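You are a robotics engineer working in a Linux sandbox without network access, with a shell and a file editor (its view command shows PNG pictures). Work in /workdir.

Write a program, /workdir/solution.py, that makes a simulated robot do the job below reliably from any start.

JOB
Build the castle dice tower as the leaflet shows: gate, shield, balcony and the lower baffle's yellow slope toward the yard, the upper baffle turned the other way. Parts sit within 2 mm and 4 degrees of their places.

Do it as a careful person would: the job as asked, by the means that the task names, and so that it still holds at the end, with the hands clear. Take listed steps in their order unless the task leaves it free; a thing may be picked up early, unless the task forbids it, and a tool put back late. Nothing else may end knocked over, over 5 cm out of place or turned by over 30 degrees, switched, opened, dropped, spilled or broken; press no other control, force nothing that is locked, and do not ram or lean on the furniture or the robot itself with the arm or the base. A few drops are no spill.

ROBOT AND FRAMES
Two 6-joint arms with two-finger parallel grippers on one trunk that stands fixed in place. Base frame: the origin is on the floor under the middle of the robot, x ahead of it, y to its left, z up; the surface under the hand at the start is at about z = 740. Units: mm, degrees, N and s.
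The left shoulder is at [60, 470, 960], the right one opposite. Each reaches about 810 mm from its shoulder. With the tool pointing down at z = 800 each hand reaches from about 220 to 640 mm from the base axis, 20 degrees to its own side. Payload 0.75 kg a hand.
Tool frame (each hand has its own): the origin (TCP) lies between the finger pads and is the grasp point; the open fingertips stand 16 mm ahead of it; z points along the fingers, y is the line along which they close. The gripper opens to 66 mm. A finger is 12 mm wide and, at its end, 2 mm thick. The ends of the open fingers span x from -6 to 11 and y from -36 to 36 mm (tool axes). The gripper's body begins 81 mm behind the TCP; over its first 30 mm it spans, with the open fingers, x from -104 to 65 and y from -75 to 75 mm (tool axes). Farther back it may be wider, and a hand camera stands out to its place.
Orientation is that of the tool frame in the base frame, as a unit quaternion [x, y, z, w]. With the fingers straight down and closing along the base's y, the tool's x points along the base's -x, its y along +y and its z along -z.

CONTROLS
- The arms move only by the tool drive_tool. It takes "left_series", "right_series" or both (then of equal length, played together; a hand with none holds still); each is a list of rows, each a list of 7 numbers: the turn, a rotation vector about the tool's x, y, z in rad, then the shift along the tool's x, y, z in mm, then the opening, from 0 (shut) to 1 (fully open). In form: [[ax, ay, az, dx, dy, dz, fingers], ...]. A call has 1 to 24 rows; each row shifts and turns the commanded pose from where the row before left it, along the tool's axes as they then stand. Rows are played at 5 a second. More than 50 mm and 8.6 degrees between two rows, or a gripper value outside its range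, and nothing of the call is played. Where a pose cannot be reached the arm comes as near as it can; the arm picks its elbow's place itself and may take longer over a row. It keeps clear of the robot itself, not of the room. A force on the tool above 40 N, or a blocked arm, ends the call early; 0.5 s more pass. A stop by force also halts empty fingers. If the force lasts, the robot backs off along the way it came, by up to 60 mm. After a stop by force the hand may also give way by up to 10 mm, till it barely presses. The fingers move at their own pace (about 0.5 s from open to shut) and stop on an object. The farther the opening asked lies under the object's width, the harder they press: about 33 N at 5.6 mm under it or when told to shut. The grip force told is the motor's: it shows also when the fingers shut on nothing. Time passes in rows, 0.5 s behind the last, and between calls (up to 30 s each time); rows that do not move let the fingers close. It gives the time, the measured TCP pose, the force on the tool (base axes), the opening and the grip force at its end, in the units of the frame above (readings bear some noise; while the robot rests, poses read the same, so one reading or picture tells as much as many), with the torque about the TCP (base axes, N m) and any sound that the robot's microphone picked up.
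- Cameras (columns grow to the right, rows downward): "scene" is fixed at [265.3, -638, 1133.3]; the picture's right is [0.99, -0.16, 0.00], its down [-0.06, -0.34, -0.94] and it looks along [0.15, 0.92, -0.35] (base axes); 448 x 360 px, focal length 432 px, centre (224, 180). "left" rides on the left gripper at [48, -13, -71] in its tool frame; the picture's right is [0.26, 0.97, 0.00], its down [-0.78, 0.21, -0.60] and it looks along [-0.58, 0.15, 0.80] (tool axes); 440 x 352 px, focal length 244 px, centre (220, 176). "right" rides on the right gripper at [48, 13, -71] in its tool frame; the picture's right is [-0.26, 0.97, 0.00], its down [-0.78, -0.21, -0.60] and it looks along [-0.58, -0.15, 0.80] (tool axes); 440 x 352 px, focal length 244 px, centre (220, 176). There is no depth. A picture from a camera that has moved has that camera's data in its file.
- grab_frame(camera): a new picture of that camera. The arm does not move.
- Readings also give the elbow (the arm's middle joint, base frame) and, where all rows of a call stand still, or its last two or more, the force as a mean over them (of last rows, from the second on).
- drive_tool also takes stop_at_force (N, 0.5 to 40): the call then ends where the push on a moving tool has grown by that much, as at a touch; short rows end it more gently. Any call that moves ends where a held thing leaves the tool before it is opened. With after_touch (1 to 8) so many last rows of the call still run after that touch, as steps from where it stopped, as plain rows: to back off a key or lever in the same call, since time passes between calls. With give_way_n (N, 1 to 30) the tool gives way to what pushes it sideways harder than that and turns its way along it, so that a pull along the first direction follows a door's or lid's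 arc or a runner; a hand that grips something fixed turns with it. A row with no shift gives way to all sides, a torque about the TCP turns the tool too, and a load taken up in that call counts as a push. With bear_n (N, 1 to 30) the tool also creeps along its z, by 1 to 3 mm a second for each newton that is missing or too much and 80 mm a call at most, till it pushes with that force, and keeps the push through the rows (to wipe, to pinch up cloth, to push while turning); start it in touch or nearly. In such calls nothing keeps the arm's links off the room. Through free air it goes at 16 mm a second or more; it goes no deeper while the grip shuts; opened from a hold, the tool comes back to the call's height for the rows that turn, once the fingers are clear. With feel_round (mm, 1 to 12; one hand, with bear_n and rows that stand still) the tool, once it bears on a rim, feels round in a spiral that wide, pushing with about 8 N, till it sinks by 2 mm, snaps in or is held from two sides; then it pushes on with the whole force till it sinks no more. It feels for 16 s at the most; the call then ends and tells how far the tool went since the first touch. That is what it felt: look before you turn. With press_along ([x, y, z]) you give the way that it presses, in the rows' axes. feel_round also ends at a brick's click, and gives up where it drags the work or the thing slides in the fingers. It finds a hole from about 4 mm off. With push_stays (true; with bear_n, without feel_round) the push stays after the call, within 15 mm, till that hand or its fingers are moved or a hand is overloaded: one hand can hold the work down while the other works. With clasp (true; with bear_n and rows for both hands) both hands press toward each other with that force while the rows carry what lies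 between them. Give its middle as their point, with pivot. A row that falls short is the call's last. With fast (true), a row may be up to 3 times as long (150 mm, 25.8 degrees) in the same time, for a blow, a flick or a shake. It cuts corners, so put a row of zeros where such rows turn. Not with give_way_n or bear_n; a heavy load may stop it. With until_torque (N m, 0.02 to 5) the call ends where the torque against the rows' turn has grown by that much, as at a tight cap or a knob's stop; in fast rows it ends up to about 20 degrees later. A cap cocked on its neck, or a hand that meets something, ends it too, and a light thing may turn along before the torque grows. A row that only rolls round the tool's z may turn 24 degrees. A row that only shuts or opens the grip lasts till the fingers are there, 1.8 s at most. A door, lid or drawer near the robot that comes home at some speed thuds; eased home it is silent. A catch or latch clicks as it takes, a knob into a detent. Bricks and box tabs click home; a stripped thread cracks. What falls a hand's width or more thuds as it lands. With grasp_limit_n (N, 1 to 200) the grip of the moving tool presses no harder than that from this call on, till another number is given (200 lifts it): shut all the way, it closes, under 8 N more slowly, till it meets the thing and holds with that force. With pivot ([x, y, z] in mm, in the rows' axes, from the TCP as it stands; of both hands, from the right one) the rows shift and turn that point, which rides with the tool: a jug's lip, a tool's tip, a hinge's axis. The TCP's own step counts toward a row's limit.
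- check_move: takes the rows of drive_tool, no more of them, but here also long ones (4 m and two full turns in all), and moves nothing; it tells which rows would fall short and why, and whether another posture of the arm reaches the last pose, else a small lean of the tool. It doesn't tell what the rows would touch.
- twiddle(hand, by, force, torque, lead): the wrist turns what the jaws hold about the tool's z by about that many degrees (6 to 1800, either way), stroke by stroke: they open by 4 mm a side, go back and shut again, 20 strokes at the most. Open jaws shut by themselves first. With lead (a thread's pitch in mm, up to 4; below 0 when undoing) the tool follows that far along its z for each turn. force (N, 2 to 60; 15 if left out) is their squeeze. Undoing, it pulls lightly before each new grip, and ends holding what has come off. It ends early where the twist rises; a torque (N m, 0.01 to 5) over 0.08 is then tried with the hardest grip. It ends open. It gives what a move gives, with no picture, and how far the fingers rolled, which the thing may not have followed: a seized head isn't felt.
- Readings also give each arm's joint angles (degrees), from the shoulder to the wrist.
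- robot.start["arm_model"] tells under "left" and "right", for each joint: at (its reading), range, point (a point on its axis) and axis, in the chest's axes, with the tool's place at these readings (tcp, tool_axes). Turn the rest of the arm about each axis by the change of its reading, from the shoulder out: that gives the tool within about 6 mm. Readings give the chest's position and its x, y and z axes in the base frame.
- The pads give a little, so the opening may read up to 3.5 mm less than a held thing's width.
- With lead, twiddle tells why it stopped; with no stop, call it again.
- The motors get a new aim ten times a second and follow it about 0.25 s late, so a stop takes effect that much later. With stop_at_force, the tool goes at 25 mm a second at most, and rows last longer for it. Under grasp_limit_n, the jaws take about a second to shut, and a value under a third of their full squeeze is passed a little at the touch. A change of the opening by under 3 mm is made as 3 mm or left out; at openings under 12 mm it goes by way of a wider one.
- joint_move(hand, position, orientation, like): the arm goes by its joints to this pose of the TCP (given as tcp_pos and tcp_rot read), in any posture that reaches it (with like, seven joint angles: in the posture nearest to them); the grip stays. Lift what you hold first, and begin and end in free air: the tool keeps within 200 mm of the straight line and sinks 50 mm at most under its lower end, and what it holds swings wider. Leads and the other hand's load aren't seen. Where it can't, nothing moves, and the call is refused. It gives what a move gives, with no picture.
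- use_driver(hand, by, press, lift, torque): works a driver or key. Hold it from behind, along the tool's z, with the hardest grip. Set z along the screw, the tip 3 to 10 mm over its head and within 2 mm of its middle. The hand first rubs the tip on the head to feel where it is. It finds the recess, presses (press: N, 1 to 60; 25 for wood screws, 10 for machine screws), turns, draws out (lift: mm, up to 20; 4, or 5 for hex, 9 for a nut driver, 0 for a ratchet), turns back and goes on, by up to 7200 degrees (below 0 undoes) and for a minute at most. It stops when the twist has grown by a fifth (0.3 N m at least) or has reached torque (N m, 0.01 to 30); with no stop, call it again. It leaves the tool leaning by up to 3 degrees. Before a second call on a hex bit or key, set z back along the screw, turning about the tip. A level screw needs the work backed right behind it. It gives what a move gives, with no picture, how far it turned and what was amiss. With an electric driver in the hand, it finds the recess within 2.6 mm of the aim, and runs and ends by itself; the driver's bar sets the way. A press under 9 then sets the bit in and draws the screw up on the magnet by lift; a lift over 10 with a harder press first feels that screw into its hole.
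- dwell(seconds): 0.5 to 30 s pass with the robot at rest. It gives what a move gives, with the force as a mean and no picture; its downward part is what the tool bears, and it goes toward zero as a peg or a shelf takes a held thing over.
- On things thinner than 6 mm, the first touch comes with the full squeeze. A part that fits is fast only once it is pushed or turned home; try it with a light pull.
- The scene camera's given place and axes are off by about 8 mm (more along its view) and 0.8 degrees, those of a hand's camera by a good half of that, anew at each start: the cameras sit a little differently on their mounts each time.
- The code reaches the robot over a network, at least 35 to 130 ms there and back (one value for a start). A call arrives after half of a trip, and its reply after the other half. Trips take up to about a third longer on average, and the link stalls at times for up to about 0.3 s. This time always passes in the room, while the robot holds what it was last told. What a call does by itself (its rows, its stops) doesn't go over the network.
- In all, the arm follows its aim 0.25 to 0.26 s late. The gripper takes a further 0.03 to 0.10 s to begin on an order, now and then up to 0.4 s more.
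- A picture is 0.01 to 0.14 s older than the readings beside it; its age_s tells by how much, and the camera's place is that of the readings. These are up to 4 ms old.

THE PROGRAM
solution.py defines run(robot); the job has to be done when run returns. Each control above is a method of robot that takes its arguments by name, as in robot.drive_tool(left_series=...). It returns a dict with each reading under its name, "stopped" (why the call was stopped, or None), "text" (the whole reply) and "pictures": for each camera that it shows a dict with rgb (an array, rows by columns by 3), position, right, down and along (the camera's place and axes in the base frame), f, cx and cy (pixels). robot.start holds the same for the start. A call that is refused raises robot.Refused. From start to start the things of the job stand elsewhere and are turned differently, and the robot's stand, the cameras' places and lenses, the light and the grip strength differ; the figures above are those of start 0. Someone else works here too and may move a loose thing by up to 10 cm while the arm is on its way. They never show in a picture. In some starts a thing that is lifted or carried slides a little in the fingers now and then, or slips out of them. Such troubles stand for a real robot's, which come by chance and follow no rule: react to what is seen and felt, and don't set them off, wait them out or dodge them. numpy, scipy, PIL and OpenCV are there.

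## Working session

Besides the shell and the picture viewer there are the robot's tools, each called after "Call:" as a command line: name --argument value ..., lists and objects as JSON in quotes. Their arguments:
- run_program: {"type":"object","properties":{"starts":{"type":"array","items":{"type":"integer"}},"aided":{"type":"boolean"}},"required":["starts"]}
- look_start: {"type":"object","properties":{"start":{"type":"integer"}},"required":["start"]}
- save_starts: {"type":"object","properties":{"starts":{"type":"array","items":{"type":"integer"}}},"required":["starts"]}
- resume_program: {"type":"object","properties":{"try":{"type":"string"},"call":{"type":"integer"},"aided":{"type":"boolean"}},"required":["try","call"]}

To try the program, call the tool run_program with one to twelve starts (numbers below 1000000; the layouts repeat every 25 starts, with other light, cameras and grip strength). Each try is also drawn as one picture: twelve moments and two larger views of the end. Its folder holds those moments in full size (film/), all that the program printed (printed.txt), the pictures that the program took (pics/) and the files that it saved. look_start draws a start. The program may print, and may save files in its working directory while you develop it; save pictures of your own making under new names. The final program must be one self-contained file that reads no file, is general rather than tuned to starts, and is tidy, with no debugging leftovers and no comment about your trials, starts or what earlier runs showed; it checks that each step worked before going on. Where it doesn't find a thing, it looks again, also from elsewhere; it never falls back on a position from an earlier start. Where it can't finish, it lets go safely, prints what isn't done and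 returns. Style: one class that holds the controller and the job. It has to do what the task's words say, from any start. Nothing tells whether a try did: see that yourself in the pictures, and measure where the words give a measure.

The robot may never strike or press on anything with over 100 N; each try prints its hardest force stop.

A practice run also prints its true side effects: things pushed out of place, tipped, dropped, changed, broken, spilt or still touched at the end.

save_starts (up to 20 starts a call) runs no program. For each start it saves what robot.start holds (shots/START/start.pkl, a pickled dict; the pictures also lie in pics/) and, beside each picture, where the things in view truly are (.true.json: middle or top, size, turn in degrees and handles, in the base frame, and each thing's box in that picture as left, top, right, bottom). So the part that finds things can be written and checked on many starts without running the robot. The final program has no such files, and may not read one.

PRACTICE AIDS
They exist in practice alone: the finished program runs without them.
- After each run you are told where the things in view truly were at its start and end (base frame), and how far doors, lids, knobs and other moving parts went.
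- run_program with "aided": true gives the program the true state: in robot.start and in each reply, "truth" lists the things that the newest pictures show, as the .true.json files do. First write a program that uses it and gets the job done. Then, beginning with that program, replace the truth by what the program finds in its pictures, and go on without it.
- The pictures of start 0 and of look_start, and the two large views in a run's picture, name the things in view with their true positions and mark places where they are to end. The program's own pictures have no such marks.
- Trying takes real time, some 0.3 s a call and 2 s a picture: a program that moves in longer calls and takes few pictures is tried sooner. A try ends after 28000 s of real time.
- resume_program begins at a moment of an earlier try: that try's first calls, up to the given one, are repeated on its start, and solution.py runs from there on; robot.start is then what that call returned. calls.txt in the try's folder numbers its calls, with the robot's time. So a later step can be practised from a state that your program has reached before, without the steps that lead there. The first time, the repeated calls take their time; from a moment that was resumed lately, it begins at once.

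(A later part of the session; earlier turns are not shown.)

View /workdir/tmp/a.png

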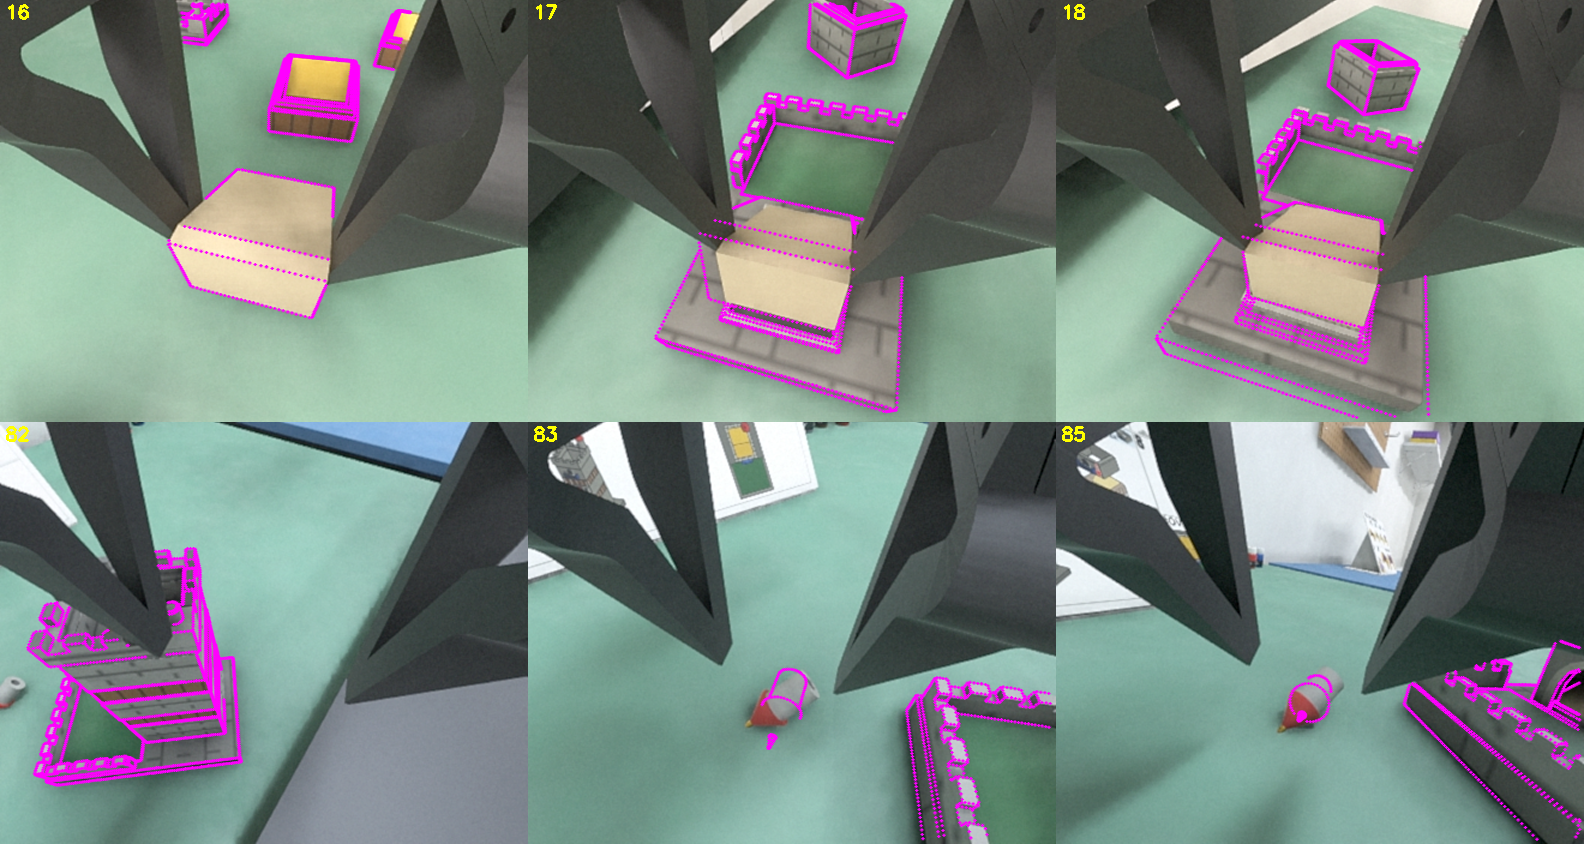

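```bash
cd /workdir && ls && wc -l src/*.py && cat cfg.json && cat src/a_head.py src/b_shapes.py
```

```text
__pycache__
ba.py
ba2.py
ba3.py
castle.py
cfg.json
coll.py
crop.py
desc.py
dev.py
drive.py
drive_job.py
ed.py
fing.py
h.py
lk.py
mk.sh
pics
plan.py
rep.py
runs
shapes.py
sheet.py
shots
show.py
show.sh
slides.py
sm.sh
solution.py
src
start0
stub.py
survey_solution.py
t1.py
t10.py
t11.py
t12.py
t13.py
t14.py
t15.py
t16.py
t17.py
t18.py
t19.py
t2.py
t20.py
t21.py
t22.py
t23.py
t24.py
t25.py
t26.py
t27.py
t28.py
t29.py
t3.py
t30.py
t31.py
t32.py
t33.py
t34.py
t35.py
t4.py
t5.py
t6.py
t7.py
t8.py
t9.py
tmp
tries.py
vis.py
wrap.py
   68 src/a_head.py
  174 src/b_shapes.py
  148 src/c_kin.py
  270 src/d_vis.py
  303 src/e_est.py
  292 src/f_move.py
  572 src/g_job.py
 1827 total
{"actions":70,"troubles":10,"resume":"","repeat":0,"drop":{"ramp":0.3,"gate":0.3,"baffle":0.3,"shield":0.5,"balcony":0.7,"crown":0.7,"turret":0.9}}
"""Builds the castle dice tower with two arms and their hand cameras.

Parts are found by matching their shapes to the pictures. One Kalman filter holds the parts'
poses and the errors of both arms, so every look also calibrates the arm that took it.
Units are mm and degrees; a pose is a 4 x 4 matrix; a twist is a shift and a rotation vector.
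"""
import heapq
import itertools
from types import SimpleNamespace as Bag

import cv2
import numpy as np
from scipy.ndimage import distance_transform_edt, map_coordinates
from scipy.optimize import minimize
from scipy.spatial import ConvexHull
from scipy.spatial.transform import Rotation


# ---------------------------------------------------------------- poses

def pose(position=(0, 0, 0), rotation=np.eye(3)):
    position, rotation = np.asarray(position, float), np.asarray(rotation)
    T = np.zeros(np.broadcast_shapes(position.shape[:-1], rotation.shape[:-2]) + (4, 4))
    T[..., :3, :3], T[..., :3, 3], T[..., 3, 3] = rotation, position, 1
    return T


def shift(x=0, y=0, z=0):
    return pose(np.stack(np.broadcast_arrays(x, y, z), -1))


def turn(axis, degrees):
    i, j = {"x": (1, 2), "y": (2, 0), "z": (0, 1)}[axis]
    c, s = np.cos(np.radians(degrees)), np.sin(np.radians(degrees))
    T = np.zeros(np.shape(degrees) + (4, 4)) + np.eye(4)
    T[..., i, i], T[..., i, j], T[..., j, i], T[..., j, j] = c, -s, s, c
    return T


def inverse(T):
    back = np.swapaxes(T[..., :3, :3], -1, -2)
    return pose(-(back @ T[..., :3, 3:])[..., 0], back)


def apply(T, points):
    return np.asarray(points) @ np.swapaxes(T[..., :3, :3], -1, -2) + (T[..., None, :3, 3] if T.ndim > 2 else T[:3, 3])


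def twist(d):
    return pose(d[..., :3], Rotation.from_rotvec(np.radians(d[..., 3:])).as_matrix())


def untwist(T):
    return np.concatenate([T[..., :3, 3], np.degrees(Rotation.from_matrix(T[..., :3, :3]).as_rotvec())], -1)


def heading(T):
    return np.degrees(np.arctan2(T[..., 1, 0], T[..., 0, 0]))


def wrap(degrees):
    return (degrees + 180) % 360 - 180


def norm(v):
    return np.linalg.norm(v, axis=-1)


# ---------------------------------------------------------------- shapes of the parts (front = -y)

GREEN, STONE, WOOD, YELLOW, BEIGE, RED, BLUE, FINGER = range(8)
DIM = dict(a=27, b=33, wall=5.3, ledge=2.3, lip=5, ch=1.6, hg=40, hs=28, hb=16.2, skirt=2, rebz=5.5, arch=16.35, archz=17,
           sl_z0=21.6, sl_y1=2.7, sl_z1=7, sl_t=2, bal_x=14.2, bal_y=42, bal_z0=5.4, bal_z1=15.7, bal_t=2.35,
           sh_x=7.1, sh_z1=24.1, sh_zm=12.7, sh_z0=4.1, ra=21.6, rb=27.55, rh=30.7, r0=4.4, rflat=6.2,
           cz=15.5, cin=1.9, cw=5.3, cwz=29, cmz=34, cy=-8.1, rim_y=32.2, cm=4.1, cms=14.02, cmy0=-55.9, gy=-3.9,
           bz0=5.1, bz1=15, bmz=21, bmt=5, bmw=4.5, bmx=24.5, bmy=16, blk=16.2, blkz=21.9, pegr=3.55, pegz=29.9, pegc=0.8, bin=7.15,
           tr=7.95, tz=20.9, trr=10, tcz=35.7, ttz=41.3, ttr=1.5)


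def block(x0, x1, y0, y1, z0, z1, paint=STONE):
    return np.array(list(itertools.product((x0, x1), (y0, y1), (z0, z1))), float), paint


def ring(a, b, profile, paint=STONE, sides=range(4)):
    """Mitred walls round the half sizes a x b; the profile lists (inset, height)."""
    corners = [(-1, -1), (1, -1), (1, 1), (-1, 1), (-1, -1)]
    return [(np.array([(sx * (a - o), sy * (b - o), z) for sx, sy in corners[k:k + 2] for o, z in profile], float), paint)
            for k in sides]


def wall(a, b, thickness, z0, z1, paint=STONE, sides=range(4)):
    return ring(a, b, [(0, z0), (thickness, z0), (thickness, z1), (0, z1)], paint, sides)


def prism(axis, start, end, outline, paint):
    return np.array([np.insert(p, axis, s) for p in np.array(outline, float) for s in (start, end)]), paint


def lathe(x, y, profile, paint=STONE, facets=20):
    angles = np.arange(facets) * 2 * np.pi / facets
    return np.array([(x + r * np.cos(a), y + r * np.sin(a), z) for r, z in profile for a in angles]), paint


def part_pieces(dim=DIM):
    """Each kind of part as a list of convex pieces (corner points, paint)."""
    p = Bag(**dim)

    def lip(z, paint=STONE):
        top = z + p.lip
        return ring(p.a, p.b, [(p.wall, z), (p.ledge, z), (p.ledge, top - p.ch), (p.ledge + p.ch, top), (p.wall, top)], paint)

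    def storey(height, paint=STONE, sides=range(4)):
        return (wall(p.a, p.b, p.skirt, 0, p.rebz, paint, sides) + wall(p.a, p.b, p.wall, p.rebz, height, paint, sides)
                + lip(height, paint))

    gate = storey(p.hg, sides=(1, 2, 3))
    for s in (-1, 1):
        gate += [block(s * p.arch, s * p.a, -p.b, p.wall - p.b, p.rebz, p.hg), block(s * p.arch, s * p.a, -p.b, p.skirt - p.b, 0, p.rebz)]
    arch = [(p.arch * np.cos(a), p.archz + p.arch * np.sin(a)) for a in np.linspace(0, np.pi, 7)]
    gate += [prism(1, -p.b, p.wall - p.b, [u, v, (u[0], p.hg), (v[0], p.hg)], STONE) for u, v in zip(arch, arch[1:])]

    slope = [(y, z - d) for y, z in ((p.wall - p.b, p.sl_z0), (p.sl_y1, p.sl_z1)) for d in (0, p.sl_t)]
    baffle = storey(p.hb, WOOD) + [prism(0, p.wall - p.a, p.a - p.wall, slope, YELLOW)]

    arms = [(-p.sh_x, p.sh_z1), (p.sh_x, p.sh_z1), (p.sh_x, p.sh_zm), (0, p.sh_z0), (-p.sh_x, p.sh_zm)]
    shield = storey(p.hs) + [prism(1, -p.b - 0.5, -p.b, arms, RED)]

    balcony = storey(p.hs) + [block(-p.bal_x, p.bal_x, -p.bal_y, -p.b, p.bal_z0, p.bal_z0 + 2, BLUE),
                              block(-p.bal_x, p.bal_x, -p.bal_y, p.bal_t - p.bal_y, p.bal_z0 + 2, p.bal_z1, BLUE)]
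    balcony += [block(s * p.bal_x, s * (p.bal_x - p.bal_t), p.bal_t - p.bal_y, -p.b, p.bal_z0 + 2, p.bal_z1, BLUE) for s in (-1, 1)]

    ramp = [prism(0, -p.ra, p.ra, [(-p.rb, 0), (p.rb, 0), (p.rb, p.rh), (p.rb - p.rflat, p.rh), (-p.rb, p.r0)], BEIGE)]

    x, y = 48 - p.cin, p.cin - 76
    yard = [block(-48, 48, -76, 76, 0, p.cz), block(-x, x, y, y + p.cw, p.cz, p.cwz)]
    yard += [block(k * p.cms - p.cm, k * p.cms + p.cm, y, y + p.cw, p.cwz, p.cmz) for k in range(-3, 4)]
    for s in (-1, 1):
        yard.append(block(s * x, s * (x - p.cw), y + p.cw, p.cy, p.cz, p.cwz))
        yard += [block(s * x, s * (x - p.cw), m - p.cm, m + p.cm, p.cwz, p.cmz) for m in p.cmy0 + p.cms * np.arange(4)]
    yard.append(block(p.cw - x, x - p.cw, y + p.cw, p.gy, p.cz, p.cz + 0.2, GREEN))
    yard += [(points + [0, p.rim_y, 0], paint) for points, paint in lip(p.cz)]

    crown = wall(p.a, p.b, p.skirt, 0, p.bz0) + wall(29, 35, p.bin, p.bz0, p.bz1)
    for s, along_x, along_y in ((-1, (-1, -1 / 3, 1 / 3, 1), (-1, 0, 1)), (1, (-1, -1 / 3, 1 / 3), (-1, 0))):
        crown += [block(k * p.bmx - p.bmw, k * p.bmx + p.bmw, s * 35, s * (35 - p.bmt), p.bz1, p.bmz) for k in along_x]
        crown += [block(s * 29, s * (29 - p.bmt), k * p.bmy - p.bmw, k * p.bmy + p.bmw, p.bz1, p.bmz) for k in along_y]
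    crown += [block(29 - p.blk, 29, 35 - p.blk, 35, p.bz1, p.blkz),
              lathe(29 - p.blk / 2, 35 - p.blk / 2, [(p.pegr, p.blkz), (p.pegr, p.pegz - p.pegc), (p.pegr - p.pegc, p.pegz)])]

    turret = [lathe(0, 0, [(p.tr, 0), (p.tr, p.tz)]), lathe(0, 0, [(p.trr, p.tz), (p.ttr, p.tcz)], RED),
              lathe(0, 0, [(p.ttr, p.tcz), (0.3, p.ttz)], YELLOW, 6)]
    return dict(yard=yard, ramp=ramp, gate=gate, baffle=baffle, shield=shield, balcony=balcony, crown=crown, turret=turret)


def finger_pieces(side):
    blade = [(x, y, 16) for x in (-1.9, 8.1) for y in (0.1, 1.4)] + [(x, y, -40) for x in (-20.6, 19.6) for y in (4.9, 24.4)]
    knuckle = [(x, y, z) for y in (4.5, 28)
               for x, z in ((19.6, -40), (27, -48), (29, -55), (27, -61), (21, -66), (21, -81), (-22, -81), (-25, -55), (-20.6, -40))]
    return [(np.array(points) * [1, side, 1], FINGER) for points in (blade, knuckle)]


def make_model(pieces, spacing=1.5):
    """Face planes for ray casting, and points along every edge that can show."""
    m = Bag(points=[points for points, _ in pieces], paint=np.array([paint for _, paint in pieces]))
    planes, rows, first = [], [], 0
    for points in m.points:
        hull = ConvexHull(points)
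        normals = hull.equations[:, :3]
        planes.append(hull.equations[np.unique(hull.equations.round(4) + 0.0, axis=0, return_index=True)[1]])
        for f, k in np.ndindex(hull.neighbors.shape):
            g = hull.neighbors[f, k]
            if g > f and normals[f] @ normals[g] < 0.9999:
                i, j = np.delete(hull.simplices[f], k)
                n, edge = max(1, round(norm(points[i] - points[j]) / spacing)), len(rows)
                rows += [(edge, first + i, first + j, (s + 0.5) / n, *normals[f], *normals[g]) for s in range(n)]
        first += len(points)
    most = max(map(len, planes))
    m.planes = np.array([np.vstack([q] + [q[:1]] * (most - len(q))) for q in planes])
    m.corners = np.vstack(m.points)
    m.centre, m.half = (m.corners.max(0) + m.corners.min(0)) / 2, np.ptp(m.corners, axis=0) / 2

    rows = np.array(rows)
    (edge, i, j), share, n1, n2 = rows[:, :3].astype(int).T, rows[:, 3:4], rows[:, 4:7], rows[:, 7:]
    along = m.corners[j] - m.corners[i]
    p, along = m.corners[i] + share * along, along / norm(along)[:, None]
    around = []
    for a in np.arange(12) * np.pi / 6 + 0.13:
        probe = p + 0.05 * (np.cos(a) * n1 + np.sin(a) * np.cross(along, n1))
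        within = (np.einsum("pkj,nj->npk", m.planes[:, :, :3], probe) + m.planes[:, :, 3] < 0).all(2)
        around.append(np.where(within, m.paint, -1).max(1))
    around = np.array(around).T
    filled, smooth = (around >= 0).sum(1), (n1 * n2).sum(1) > 0.93
    two_paints = np.where(around >= 0, around, 99).min(1) != around.max(1)
    k = np.flatnonzero((filled < 12) & ((filled != 6) | two_paints | smooth))
    k = k[np.sort(np.unique(np.round(p[k] / 0.05).astype(int), axis=0, return_index=True)[1])]
    m.p, m.along, m.edge, m.n1, m.n2, m.smooth = p[k], along[k], edge[k], n1[k], n2[k], smooth[k]
    m.i, m.j, m.share = i[k], j[k], share[k]
    return m


def distance_to(model, points):
    """Distance from points (in the model's frame) to the model; 0 inside it."""
    if not hasattr(model, "distances"):
        model.low = model.corners.min(0) - 15.5
        cells = np.stack(np.meshgrid(*map(np.arange, model.low, model.corners.max(0) + 16), indexing="ij"), -1)
        empty = np.ones(cells.shape[:3], bool)
        for corners, planes in zip(model.points, model.planes):
            box = tuple(map(slice, (corners.min(0) - model.low).astype(int), (corners.max(0) - model.low + 2).astype(int)))
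            empty[box] &= (cells[box] @ planes[:, :3].T + planes[:, 3] > 0.01).any(-1)
        model.distances = np.maximum(distance_transform_edt(empty) - 0.5, 0)
    cell = points - model.low
    nearest = np.clip(np.rint(cell), 0, np.subtract(model.distances.shape, 1)).astype(int)
    return model.distances[tuple(np.moveaxis(nearest, -1, 0))] + 0.7 * np.maximum(norm(cell - nearest) - 0.9, 0)


def skin(model, spacing=16):
    """Points all over a model's hull."""
    corners = model.corners[ConvexHull(model.corners).vertices]
    points = np.vstack([corners, model.p, model.centre + model.half * np.mgrid[-1:1:5j, -1:1:7j, -1:-1:1j].reshape(3, -1).T])
    points = points[np.argsort(-norm((points - model.centre) / model.half), kind="stable")]
    return points[np.unique(np.floor((points - model.centre) / spacing), axis=0, return_index=True)[1]]


def resting_poses(kind):
    """How a part can lie on the table: upright, on its back, and in the other ways that it may land."""
    model = MODELS[kind]
    tumbles = [("x", -90), ("x", 90), ("x", 180), ("y", -90), ("y", 90)]
    tumbles = dict(yard=[], turret=[("x", -84)], ramp=tumbles[:1]).get(kind, tumbles)
    turned = [turn(*tumble) @ pose(-model.centre) for tumble in tumbles]
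    return [np.eye(4)] + [shift(z=-apply(T, model.corners)[:, 2].min()) @ T for T in turned]


def nearest_rest(kind, T):
    return max(RESTS[kind], key=lambda rest: rest[2, :3] @ T[2, :3])


MODELS = {kind: make_model(pieces) for kind, pieces in part_pieces().items()}
SKINS = {kind: skin(model) for kind, model in MODELS.items()}
RESTS = {kind: resting_poses(kind) for kind in MODELS}
FINGERS = {side: make_model(finger_pieces(side)) for side in (1, -1)}
```

```bash
cd /workdir && cat src/c_kin.py src/d_vis.py
```

```text
# ---------------------------------------------------------------- arm geometry

TABLE_Z = 740
STAND_EDGE = (186, 835)  # x and z of the front edge of the slab that carries the arms
UPPER_ARM, FOREARM, HAND, CRANK = 305.9, 300.0, 199.7, 11.31
SHOULDERS = {"left": np.array([60, 470, 960.0]), "right": np.array([60, -470, 960.0])}
JOINT_MIN = np.array([-120, -103, 18, -110, 8, -174])
JOINT_MAX = np.array([120, 70, 175, 110, 125, 174])
DOWN = turn("y", 180)


def links(side, q):
    """Poses of elbow, wrist and tool for the joint angles q."""
    q = np.moveaxis(np.asarray(q, float), -1, 0)
    elbow = pose(SHOULDERS[side]) @ turn("z", q[0]) @ turn("y", q[1] + CRANK) @ shift(z=UPPER_ARM)
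    wrist = elbow @ turn("y", q[2] - CRANK) @ shift(z=FOREARM)
    return elbow, wrist, wrist @ turn("z", q[3]) @ turn("y", q[4]) @ turn("z", q[5]) @ shift(z=HAND)


def joints_for(side, T):
    """Joint angles for the tool pose T, elbow up; NaN where it is out of reach."""
    x, y, z = np.moveaxis(T[..., :3, 3] - HAND * T[..., :3, 2] - SHOULDERS[side], -1, 0)
    r = np.hypot(x, y)
    d = np.hypot(r, z)
    d = np.where(d < UPPER_ARM + FOREARM, d, np.nan)
    upper = np.arctan2(r, z) - np.arccos(np.clip((UPPER_ARM ** 2 + d * d - FOREARM ** 2) / (2 * UPPER_ARM * d), -1, 1))
    fore = np.degrees(np.arctan2(r - UPPER_ARM * np.sin(upper), z - UPPER_ARM * np.cos(upper)))
    swing, lift = np.degrees(np.arctan2(y, x)), np.degrees(upper) - CRANK
    M = turn("y", -fore) @ turn("z", -swing) @ T
    wrist = np.arctan2(M[..., 1, 2], M[..., 0, 2]), np.arccos(np.clip(M[..., 2, 2], -1, 1)), np.arctan2(M[..., 2, 1], -M[..., 2, 0])
    return np.stack([swing, lift, fore - lift, *np.degrees(wrist)], -1)


def within_limits(q, spare=0):
    return ((q > JOINT_MIN + spare) & (q < JOINT_MAX - spare)).all(-1)


def bending(q, errors):
    """How far the joints truly are from their readings: fixed offsets and sag under the arm's weight."""
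    upper, fore = np.sin(np.radians(q[..., 1] + CRANK)), np.sin(np.radians(q[..., 1] + q[..., 2]))
    hand = np.sin(np.radians(q[..., 1] + q[..., 2] + q[..., 4]))
    load = np.stack([0 * hand, upper + 0.7 * fore + 0.2 * hand - 1, fore + 0.3 * hand - 1, 0 * hand, hand, 0 * hand], -1)
    return errors[..., :6] + errors[..., 6:12] * load


def true_tool(side, q, errors):
    """Tool pose at the readings q, given the arm's errors: offsets, sag, place of shoulder and of fingers."""
    base = pose(SHOULDERS[side]) @ twist(errors[..., 12:18]) @ pose(-SHOULDERS[side])
    return base @ links(side, q + bending(q, errors))[2] @ twist(errors[..., 18:])


def readings_for(side, T, errors):
    """Inverse of true_tool."""
    base = pose(SHOULDERS[side]) @ twist(errors[12:18]) @ pose(-SHOULDERS[side])
    q = joints_for(side, inverse(base) @ T @ inverse(twist(errors[18:])))
    return q - bending(q - bending(q, errors), errors)


def hand_points(gap):
    """Balls (tool frame; x, y, z, radius) that cover the fingers, the camera and the gripper's body."""
    balls = [(54, y, -80, 24) for y in (-13, 13)] + [(0, 0, z, 58) for z in (-140, -170, -200)]
    balls += [(x, y, -81, 9) for x in np.linspace(-104, 65, 10) for y in np.linspace(-75, 75, 9)]
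    balls += [(x, y, -115, 9) for x in np.linspace(-104, 65, 5) for y in np.linspace(-75, 75, 5)]
    for z in (16, 12, 8, 4, 0, -5, -10, -16, -24, -34, -46, -62):
        s = (16 - max(z, -46)) / 56
        balls += [(x, side * (gap / 2 + y), z, 2.5 + 3 * s) for side in (1, -1)
                  for x in np.linspace(-2.5 - 18.7 * s, 8.5 + 11.5 * s, 3) for y in (4.8 * s, 2 + 23 * s)]
    return np.array(balls)


def make_grips(rows):
    """Ways to hold a part, each from the fingertips' middle in the part's frame and the tool's heading and lean.

    A grip with skew or roll comes at the part askew; the closing fingers then turn the part into line.
    """
    x, y, z, yaw, lean, skew, roll, width, opening, cost = np.array(rows, float).T
    leaning = DOWN @ turn("y", lean)
    held = inverse(shift(x, y, z) @ turn("z", yaw) @ leaning @ shift(-3, 0, -16))
    approach = shift(x, y, z) @ turn("z", yaw + skew) @ leaning @ turn("x", roll) @ shift(-3, 0, -16)
    cost += np.abs(lean) / 10 + np.abs(skew) / 5 + np.abs(roll) / 4 + 3 * (roll != 0)
    return [Bag(held=h, approach=a, width=w, opening=o, cost=c) for h, a, w, o, c in zip(held, approach, width, opening, cost)]


# Grips across a part: place along it, height of the fingertips and width.
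ACROSS = dict(gate=(0, 22, 54), baffle=(0, 5, 54), shield=(0, 12, 54), balcony=(0, 12, 54), crown=(0, 9, 58),
              ramp=(15, 9, 43), turret=(0, 9, 20))
# Height of the fingertips when they pinch a wall.
PINCH = dict(yard=20, gate=34, baffle=8, shield=19, balcony=19, crown=9)


def fitting_grips(kind):
    """Upright or nearly upright grips across a part, as used to put it on the tower."""
    y, z, width = ACROSS[kind]
    yaws = range(0, 360, 30) if kind == "turret" else (90, 270)
    return make_grips([(0, y, z + abs(lean) / 10, yaw, lean, 0, 0, width, min(66, width + 20), 0)
                       for lean in (0, 12, -12) for yaw in yaws])


def moving_grips(kind):
    """All grips for moving a part about the table: across it or on a wall, upright or leaning for reach."""
    def both_ways(*values):
        return sorted({0, *values, *np.negative(values)})

    thickness = 7 if kind == "crown" else 5
    a, b = 22 + thickness / 2, 28 + thickness / 2
    walls = [(-43.7, -31, 90), (43.7, -31, 90), (0, -71.7, 0)] if kind == "yard" else [(a, 0, 90), (-a, 0, 90), (0, b, 0), (0, -b, 0)]
    rows = []
    for lean, flip in itertools.product(both_ways(15, 25, 33, 40, 45, 49), (0, 180)):
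        lowest = 4 + 6 * abs(np.sin(np.radians(lean)))
        if kind in PINCH:
            z = max(PINCH[kind], lowest + 16 * (kind == "yard"))
            for x, y, yaw in walls:
                rows += [(x + along * (not yaw), y + along * bool(yaw), z, yaw + flip, lean, skew, 0, thickness, 24, 2 + abs(along) / 30)
                         for along in both_ways(7, 14) for skew in both_ways(12, 22, 30)]
                rows += [(x, y, max(z, 13), yaw + flip, lean, 0, roll, thickness, 24, 2)
                         for roll in both_ways(20, 28, 36, 42) if roll and kind != "yard"]
        if kind == "turret":
            z = 17 - 8 * np.cos(np.radians(2 * lean))
            rows += [(0, 0, z, yaw + flip, lean, 0, 0, 20, 40, 0) for yaw in range(0, 180, 15)]
        elif kind == "ramp":
            rows += [(0, y, max(9, lowest + 0.55 * abs(roll)), 90 + flip, lean, skew, roll, 43, 66, abs(y - 15) / 30)
                     for y in (8, 15, 21) for skew in both_ways(12, 22, 30) for roll in both_ways(12, 20)]
        elif kind != "yard":
            _, z, width = ACROSS[kind]
            rows += [(0, y, max(z, lowest), 90 + flip, lean, skew, 0, width, 66, abs(y) / 30)
                     for y in both_ways(10, 18) for skew in both_ways(66 - width)]
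    return make_grips(rows)


def tumbling_grips(kind):
    """Grips for a fallen part: across its middle from all round, and across the height of a side wall."""
    y, _, width = ACROSS[kind]
    z = dict(gate=22, shield=15, balcony=15, turret=19).get(kind, 11)
    ways = [(shift(0, y, z) @ turn("z", 90) @ turn("y", lean), width) for lean in range(0, 360, 5)]
    if kind in PINCH:
        height = 21 if kind == "crown" else 2 * MODELS[kind].half[2]
        ways += [(shift(19 * side, 0, height / 2) @ turn("z", 90 * side + lean) @ turn("x", -90), height - 1)
                 for side in (1, -1) for lean in (0, 20, -20)]
    tools = [(T @ turn("z", flip) @ shift(-3, 0, -13.5), width) for T, width in ways for flip in (0, 180)]
    return [Bag(held=inverse(T), approach=T, width=width, opening=min(66, width + 20), cost=0) for T, width in tools]


STOCK = dict(yard=1, ramp=1, gate=1, baffle=2, shield=1, balcony=1, crown=1, turret=1)
FITTING_GRIPS = {kind: fitting_grips(kind) for kind in ACROSS}
MOVING_GRIPS = {kind: moving_grips(kind) for kind in STOCK}
TUMBLING_GRIPS = {kind: tumbling_grips(kind) + MOVING_GRIPS[kind] for kind in ACROSS}


# ---------------------------------------------------------------- pictures
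# A "scene" is a list of (model, pose in the camera's frame).

# Per paint: brightness, green against red, blue against both; logarithmic and relative to the table.
TINTS = np.array([[-0.2, 0.02, -0.02], [-0.25, -0.3, -0.055], [-0.8, -0.6, -0.52], [0.05, -0.49, -0.92], [0.25, -0.38, -0.25],
                  [-0.55, -1.15, -0.55], [-0.75, 0.12, 0.62], [-1.4, -0.3, -0.05]])
TINT_SPREAD = np.array([[0.8, 0.07, 0.07], [0.8, 0.065, 0.06], [0.45, 0.1, 0.14], [0.35, 0.08, 0.17], [0.4, 0.06, 0.06],
                        [0.5, 0.22, 0.16], [0.6, 0.2, 0.2]])


RGB_TO_TINT = np.array([[1 / 3, -1, -0.5], [1 / 3, 1, -0.5], [1 / 3, 0, 1]], np.float32)


def log_colours(rgb):
    return np.log(np.asarray(rgb, np.float32) + 6) @ RGB_TO_TINT


def table_colour(shots):
    colours = np.concatenate([log_colours(shot["rgb"]).reshape(-1, 3) for shot in shots])
    colours = colours[(colours[:, 0] > 4.2) & (colours[:, 1] > 0.15) & (colours[:, 2] < 0.3)]
    return np.median(colours, 0).astype(np.float32)


def make_picture(shot, table):
    """A picture with its colours taken relative to the table's, and each pixel's odds for each paint."""
    rgb = np.asarray(shot["rgb"], np.float32)
    soft = cv2.GaussianBlur(log_colours(rgb) - table, (0, 0), 0.6)
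    odds = np.stack([(1 + (((soft - mean) / spread) ** 2).sum(-1) / 4) ** -3.5 for mean, spread in zip(TINTS, TINT_SPREAD)])
    odds /= odds.sum(0)
    odds[BEIGE] += 0.85 * odds[STONE] * (soft[..., 0] > 0.15)  # strong light washes beige out to white
    return Bag(rgb=rgb, odds=odds.astype(np.float32), f=float(shot["f"]),
               middle=np.array([shot["cx"], shot["cy"]]) - 0.5, size=np.array(rgb.shape[1::-1]))


def project(pic, points):
    return points[..., :2] / points[..., 2:] * pic.f + pic.middle


def rays(pic, pixels):
    return np.concatenate([(pixels - pic.middle) / pic.f, np.ones(np.shape(pixels)[:-1] + (1,))], -1)


def cast(pic, scene, pixels):
    """What shows at these pixels: inverse depth, index in the scene, paint and surface normal."""
    ray = rays(pic, pixels).T.astype(np.float32)
    n = len(pixels)
    near, who, paint, normal = np.zeros(n, np.float32), np.full(n, -1), np.full(n, GREEN), np.zeros((n, 3))
    for k, (m, T) in enumerate(scene):
        normals = m.planes[:, :, :3] @ T[:3, :3].T
        offsets = m.planes[:, :, 3] - normals @ T[:3, 3]
        facing = offsets > 0
        slopes = (-normals / np.where(np.abs(offsets) < 1e-6, -1e-6, offsets)[:, :, None]).astype(np.float32)
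        corners, starts = apply(T, m.corners), np.cumsum([0] + [len(p) for p in m.points[:-1]])
        flat = corners[:, :2] / np.maximum(corners[:, 2:], 1e-3)
        ahead = np.minimum.reduceat(corners[:, 2], starts)[:, None] > 1
        low = np.where(ahead, np.minimum.reduceat(flat, starts), -9)
        high = np.where(ahead, np.maximum.reduceat(flat, starts), 9)
        some = (low < ray[:2].max(1, initial=-9)).all(1) & (high > ray[:2].min(1, initial=9)).all(1) & facing.any(1)
        for j in np.flatnonzero(some):
            s = np.flatnonzero((ray[0] > low[j, 0]) & (ray[0] < high[j, 0]) & (ray[1] > low[j, 1]) & (ray[1] < high[j, 1]))
            crossing = slopes[j] @ ray[:, s]
            front = crossing[facing[j]]
            entry = front.min(0)
            hit = (entry > crossing[~facing[j]].max(0, initial=0)) & (entry > near[s])
            s = s[hit]
            near[s], who[s], paint[s] = entry[hit], k, m.paint[j]
            normal[s] = normals[j, facing[j]][front[:, hit].argmin(0)]
    return near, who, paint, normal


def grid(low, high, step):
    return np.stack(np.meshgrid(np.arange(low[0], high[0], step), np.arange(low[1], high[1], step)), -1)


def covered(pic, scene, grow=7):
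    """Mask of the pixels that the scene covers, a little grown."""
    pixels = grid((1.5, 1.5), pic.size, 4)
    hit = (cast(pic, scene, pixels.reshape(-1, 2))[1] >= 0).reshape(pixels.shape[:2]).astype(np.uint8)
    return cv2.dilate(cv2.resize(hit, tuple(pic.size), interpolation=cv2.INTER_NEAREST), np.ones((grow, grow), np.uint8)) > 0


def select(bag, keep):
    return Bag(**{name: values[keep] for name, values in vars(bag).items()})


def outline(pic, scene, wanted):
    """Visible edge points of the wanted things, with the change of colour expected across each."""
    found = []
    for k in wanted:
        m, T = scene[k]
        points = apply(T, m.p)
        f1, f2 = (((n @ T[:3, :3].T) * points).sum(1) < 0 for n in (m.n1, m.n2))
        i = np.flatnonzero(np.where(m.smooth, f1 != f2, f1 | f2) & (points[:, 2] > 15))
        found.append((np.full(len(i), k), i, m.edge[i] + 100000 * k, points[i], m.along[i] @ T[:3, :3].T))
    e = Bag(**dict(zip(("thing", "index", "edge", "point", "along"), map(np.concatenate, zip(*found)))))
    e.pixel = project(pic, e.point)
    tangent = project(pic, e.point + e.along) - e.pixel
    e.normal = tangent[:, ::-1] * [-1, 1] / (norm(tangent)[:, None] + 1e-9)
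    e.weight = np.minimum(1.5 * norm(tangent), 3)
    e = select(e, ((e.pixel > 3) & (e.pixel < pic.size - 4)).all(1))

    offsets = (-0.05, 0.05, -1, 1, -4, 4)
    near, _, paint, normal = (x.reshape(len(offsets), len(e.pixel), *x.shape[1:])
                              for x in cast(pic, scene, np.concatenate([e.pixel + o * e.normal for o in offsets])))
    e.hue = TINTS[paint[3], 1:] - TINTS[paint[2], 1:]
    e.light = np.where(paint[2] == paint[3], (normal[3] - normal[2]) @ pic.up, 0)
    step = np.abs(1 / np.maximum(near[2], 1e-4) - 1 / np.maximum(near[3], 1e-4))
    shows = (paint[2] != paint[3]) | (norm(normal[2] - normal[3]) > 0.3) | (step > 2.5)
    e.weight *= np.where(paint[2] != paint[3], 1.5, 0.4 + 0.8 * np.minimum(np.abs(e.light), 1))
    return select(e, shows & (np.maximum(near[0], near[1]) < 1 / (e.point[:, 2] - 0.6)) & ~(paint[2:] == FINGER).any(0))


def evidence(pic, e, reach):
    """For offsets along each edge point's normal: how well an edge there suits, and its raw strength."""
    offsets = np.arange(-reach - 0.5, reach + 0.51, 0.5)
    at = (e.pixel[:, None] + offsets[:, None] * e.normal[:, None]).astype(np.float32)
    values = cv2.remap(pic.rgb, at[..., 0], at[..., 1], cv2.INTER_LINEAR, borderMode=cv2.BORDER_REPLICATE)
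    level = cv2.GaussianBlur(values, (0, 1), 8, borderType=cv2.BORDER_REPLICATE) + 6
    single = (values[:, 2:] - values[:, :-2]) / level[:, 1:-1] @ RGB_TO_TINT
    slope, count = single.copy(), np.ones(len(single))
    for s in (1, 2):
        same = (e.edge[s:] == e.edge[:-s]) & (e.index[s:] - e.index[:-s] == s) & (e.hue[s:] == e.hue[:-s]).all(1)
        for mine, other in ((slice(s, None), slice(-s)), (slice(-s), slice(s, None))):
            slope[mine] += single[other] * same[:, None, None]
            count[mine] += same
    slope /= count[:, None, None]
    contrast = norm(e.hue)[:, None]
    by_hue = 3 * np.maximum(np.einsum("ntc,nc->nt", slope[..., 1:], e.hue), 0) / np.maximum(contrast, 0.25) ** 2
    wrong_way = slope[..., 0] * e.light[:, None] < 0
    by_light = 6 * np.abs(slope[..., 0]) * np.where(wrong_way & (np.abs(e.light) > 0.5)[:, None], 0.25, 1)
    strength = np.where(contrast > 0, by_hue, by_light).astype(np.float32)
    top = np.maximum(cv2.dilate(strength, np.ones((1, 5), np.uint8)), 1e-6)
    return offsets[1:-1], strength ** 2 / top / (top + 0.5), strength


def edge_motion(pic, e, T):
    """How the edge points move along their normals for a twist of the frame T."""
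    pull = np.c_[e.normal, -(e.normal * e.point[:, :2]).sum(1) / e.point[:, 2]] * (pic.f / e.point[:, 2:])
    return np.c_[pull @ T[:3, :3], np.radians(np.cross(e.point - T[:3, 3], pull) @ T[:3, :3])]


def search(offsets, score, motion, weight, cov):
    """The twist that best puts the edges on the evidence, by annealed sampling from its prior."""
    rng = np.random.default_rng(0)
    root = np.linalg.cholesky(cov)
    rows = rng.permutation(len(motion))[:350]
    motion, weight = motion[rows] @ root, weight[rows] / weight[rows].sum()
    gains, axes = np.linalg.eigh((motion.T * weight) @ motion)
    best = np.zeros((1, 6))
    for blur, spread, count, keep in ((3.2, 99, 1200, 40), (2, 1.5, 1000, 24), (1.2, 0.7, 700, 12), (0.6, 0.35, 400, 1)):
        table = cv2.GaussianBlur(score[rows], (0, 1), blur)
        table[:, [0, -1]] = table.mean(1, keepdims=True)
        steps = rng.standard_normal((count, 6)) * np.minimum(1, spread / np.sqrt(np.maximum(gains, 1e-9)))
        z = np.vstack([best, best[rng.integers(len(best), size=count)] + steps @ axes.T])
        cells = np.clip(np.rint((z @ motion.T - offsets[0]) * 2), 0, len(offsets) - 1).astype(int)
        merit = table[np.arange(len(rows)), cells] @ weight - 0.004 * (z * z).sum(1)
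        best = z[np.argsort(-merit)[:keep]]
    return root @ best[0]


def nearest_peaks(offsets, score, strength, expected, width):
    pull = score * np.exp(-0.5 * ((offsets - expected[:, None]) / width) ** 2)
    pull = pull[:, 1:-1] * (strength[:, 1:-1] >= np.maximum(strength[:, 2:], strength[:, :-2]))
    rows, i = np.arange(len(pull)), pull.argmax(1)
    a, b, c = (strength[rows, i + k] for k in range(3))
    return offsets[i + 1] + 0.25 * np.clip((a - c) / np.minimum(a - 2 * b + c, -1e-6), -1, 1), pull[rows, i]


def fit(pic, members, T, others, cov):
    """Moves a rigid group of (model, pose in the group) from the pose T onto the picture's edges.

    Gives the new pose, the share of edges found, and the normal equations of the edges alone.
    """
    start, wanted = T, range(len(members))
    for narrowing in (1, 0.25, 0.06):
        e = outline(pic, [(m, T @ place) for m, place in members] + others, wanted)
        if e.weight.sum() < 25:
            return None
        motion = edge_motion(pic, e, T)
        spread = np.sqrt(narrowing * np.einsum("ni,ij,nj->n", motion, cov, motion).max())
        offsets, score, strength = evidence(pic, e, int(np.clip(2.5 * spread, 4, 36)))
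        d = search(offsets, score, motion, e.weight, cov * narrowing) if spread > 0.8 else np.zeros(6)
        prior = np.linalg.inv(cov)
        for width in (1.2, 0.9, 0.7):
            at, found = nearest_peaks(offsets, score, strength, motion @ d, width)
            weighted = motion.T * (found * e.weight / 4)
            info, pull = weighted @ motion, weighted @ at
            d = np.linalg.solve(info + prior, pull - prior @ untwist(inverse(start) @ T))
        T = T @ twist(d)
    return Bag(T=T, quality=found @ e.weight / e.weight.sum(), length=e.weight.sum(), info=info, pull=pull - info @ d)


def paint_match(pic, scene, hidden, reach=0, mercy=0):
    """Slides the scene's paints over the picture by up to reach pixels; a wrong paint counts for `mercy`.

    Gives the best shift, the area explained there, and the visible and whole areas (pixels).
    """
    corners = np.vstack([apply(T, m.corners) for m, T in scene])
    nothing = Bag(shift=np.zeros(2), score=0, visible=0, area=1)
    if corners[:, 2].max() < 30:
        return nothing
    corners = project(pic, np.maximum(corners, [-np.inf, -np.inf, 1]))
    low, high = np.maximum(corners.min(0), -reach - 60), np.minimum(corners.max(0), pic.size + reach + 60)
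    if (high - low).min() < 3:
        return nothing
    step = max(1, np.sqrt((high - low).prod()) / 45)
    pixels = grid(low, high, step)
    paints = cast(pic, scene, pixels.reshape(-1, 2))[2].reshape(pixels.shape[:2])
    pad = int(np.ceil(reach / step))
    at = (low + step * grid((-pad, -pad), np.add(paints.shape[::-1], pad), 1)).astype(np.float32)
    shown = cv2.remap((~hidden).astype(np.float32), at[..., 0], at[..., 1], cv2.INTER_NEAREST)
    scores = np.zeros((2 * pad + 1, 2 * pad + 1), np.float32)
    for paint in set(np.unique(paints)) - {GREEN}:
        gain = cv2.remap((1 - mercy) * pic.odds[paint] + mercy - (1 + mercy) * pic.odds[GREEN], at[..., 0], at[..., 1], cv2.INTER_LINEAR)
        scores += cv2.matchTemplate(gain * shown, (paints == paint).astype(np.float32), cv2.TM_CCORR)
    row, column = np.unravel_index(scores.argmax(), scores.shape)
    solid = paints != GREEN
    visible = (shown[row:row + len(solid), column:column + solid.shape[1]] * solid).sum()
    return Bag(shift=step * np.array([column - pad, row - pad]), score=scores.max() * step ** 2,
               visible=visible * step ** 2, area=max(1, solid.sum()) * step ** 2)


def slid(pic, T, centre, pixels):
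    """The pose T, moved across the picture so that the point centre shifts by so many pixels."""
    return shift(*(pixels * apply(T, centre)[2] / pic.f)) @ T


def nominal_mount(side):
    s = 1 if side == "left" else -1
    axes = [[0.256 * s, 0.9667, 0], [-0.7757, 0.2054 * s, -0.5968], [-0.5769, 0.1528 * s, 0.8024]]
    return pose((48, -13 * s, -71), Rotation.from_matrix(np.transpose(axes)).as_matrix())


def finger_scene(mount, gap):
    return [(model, inverse(mount) @ shift(y=side * gap / 2)) for side, model in FINGERS.items()]


def find_mount(pic, side, gap):
    """Pose of a hand's camera in its tool frame, from the outline of the fingers."""
    nominal = nominal_mount(side)
    points, ahead = [], []
    for flip in ([1, 1, 1], [1, -1, 1]):
        for a, b, n in (((-1.9, 0.1, 16), (-14, 3.2, -20), 25), ((-1.9, 0.1, 16), (8.1, 0.1, 16), 7),
                        ((8.1, 1.4, 16), (14.5, 14.2, -15), 25)):
            line = np.linspace(a, b, n) + [0, gap / 2, 0]
            points.append(line * flip)
            ahead.append((line + 0.01 * np.subtract(b, a)) * flip)
    points, ahead = np.vstack(points), np.vstack(ahead)
    core = np.array([3, gap / 2 + 6, -10]) * np.c_[np.ones(len(points)), np.sign(points[:, 1]), np.ones(len(points))]

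    def cost(d, image, width):
        d = np.r_[d, np.zeros(6 - len(d))] * [1, 1, 1, 0.06, 0.06, 0.06]
        pixel, further, inner = project(pic, apply(inverse(nominal @ twist(d)), np.array([points, ahead, core])))
        normal = (further - pixel)[:, ::-1] * [-1, 1] / norm(further - pixel)[:, None]
        normal *= np.sign(((pixel - inner) * normal).sum(1))[:, None]
        out, within = (map_coordinates(image, (pixel + o * normal).T[::-1], order=1, mode="nearest") for o in (width, -width))
        return -np.tanh(out - within).mean() + 0.0005 * ((d[:3] / 6) ** 2).sum() + 0.002 * ((d[3:] / 0.4) ** 2).sum()

    d = np.zeros(3)
    for width, method, count in ((16, "Powell", 3), (6, "Powell", 3), (2.5, "Powell", 3), (1, "BFGS", 6)):
        image = cv2.GaussianBlur(log_colours(pic.rgb)[..., 0], (0, 0), 0.7 * width)
        d = minimize(cost, np.r_[d, np.zeros(count - len(d))], args=(image, width), method=method).x
    return nominal @ twist(d * [1, 1, 1, 0.06, 0.06, 0.06])


def on_map(values, points):
    column, row = np.moveaxis(np.nan_to_num((points[..., :2] - MAP_LOW) / CELL + 0.5).clip(0, 9999).astype(int), -1, 0)
    return values[np.minimum(row, len(values) - 1), np.minimum(column, values.shape[1] - 1)]
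```

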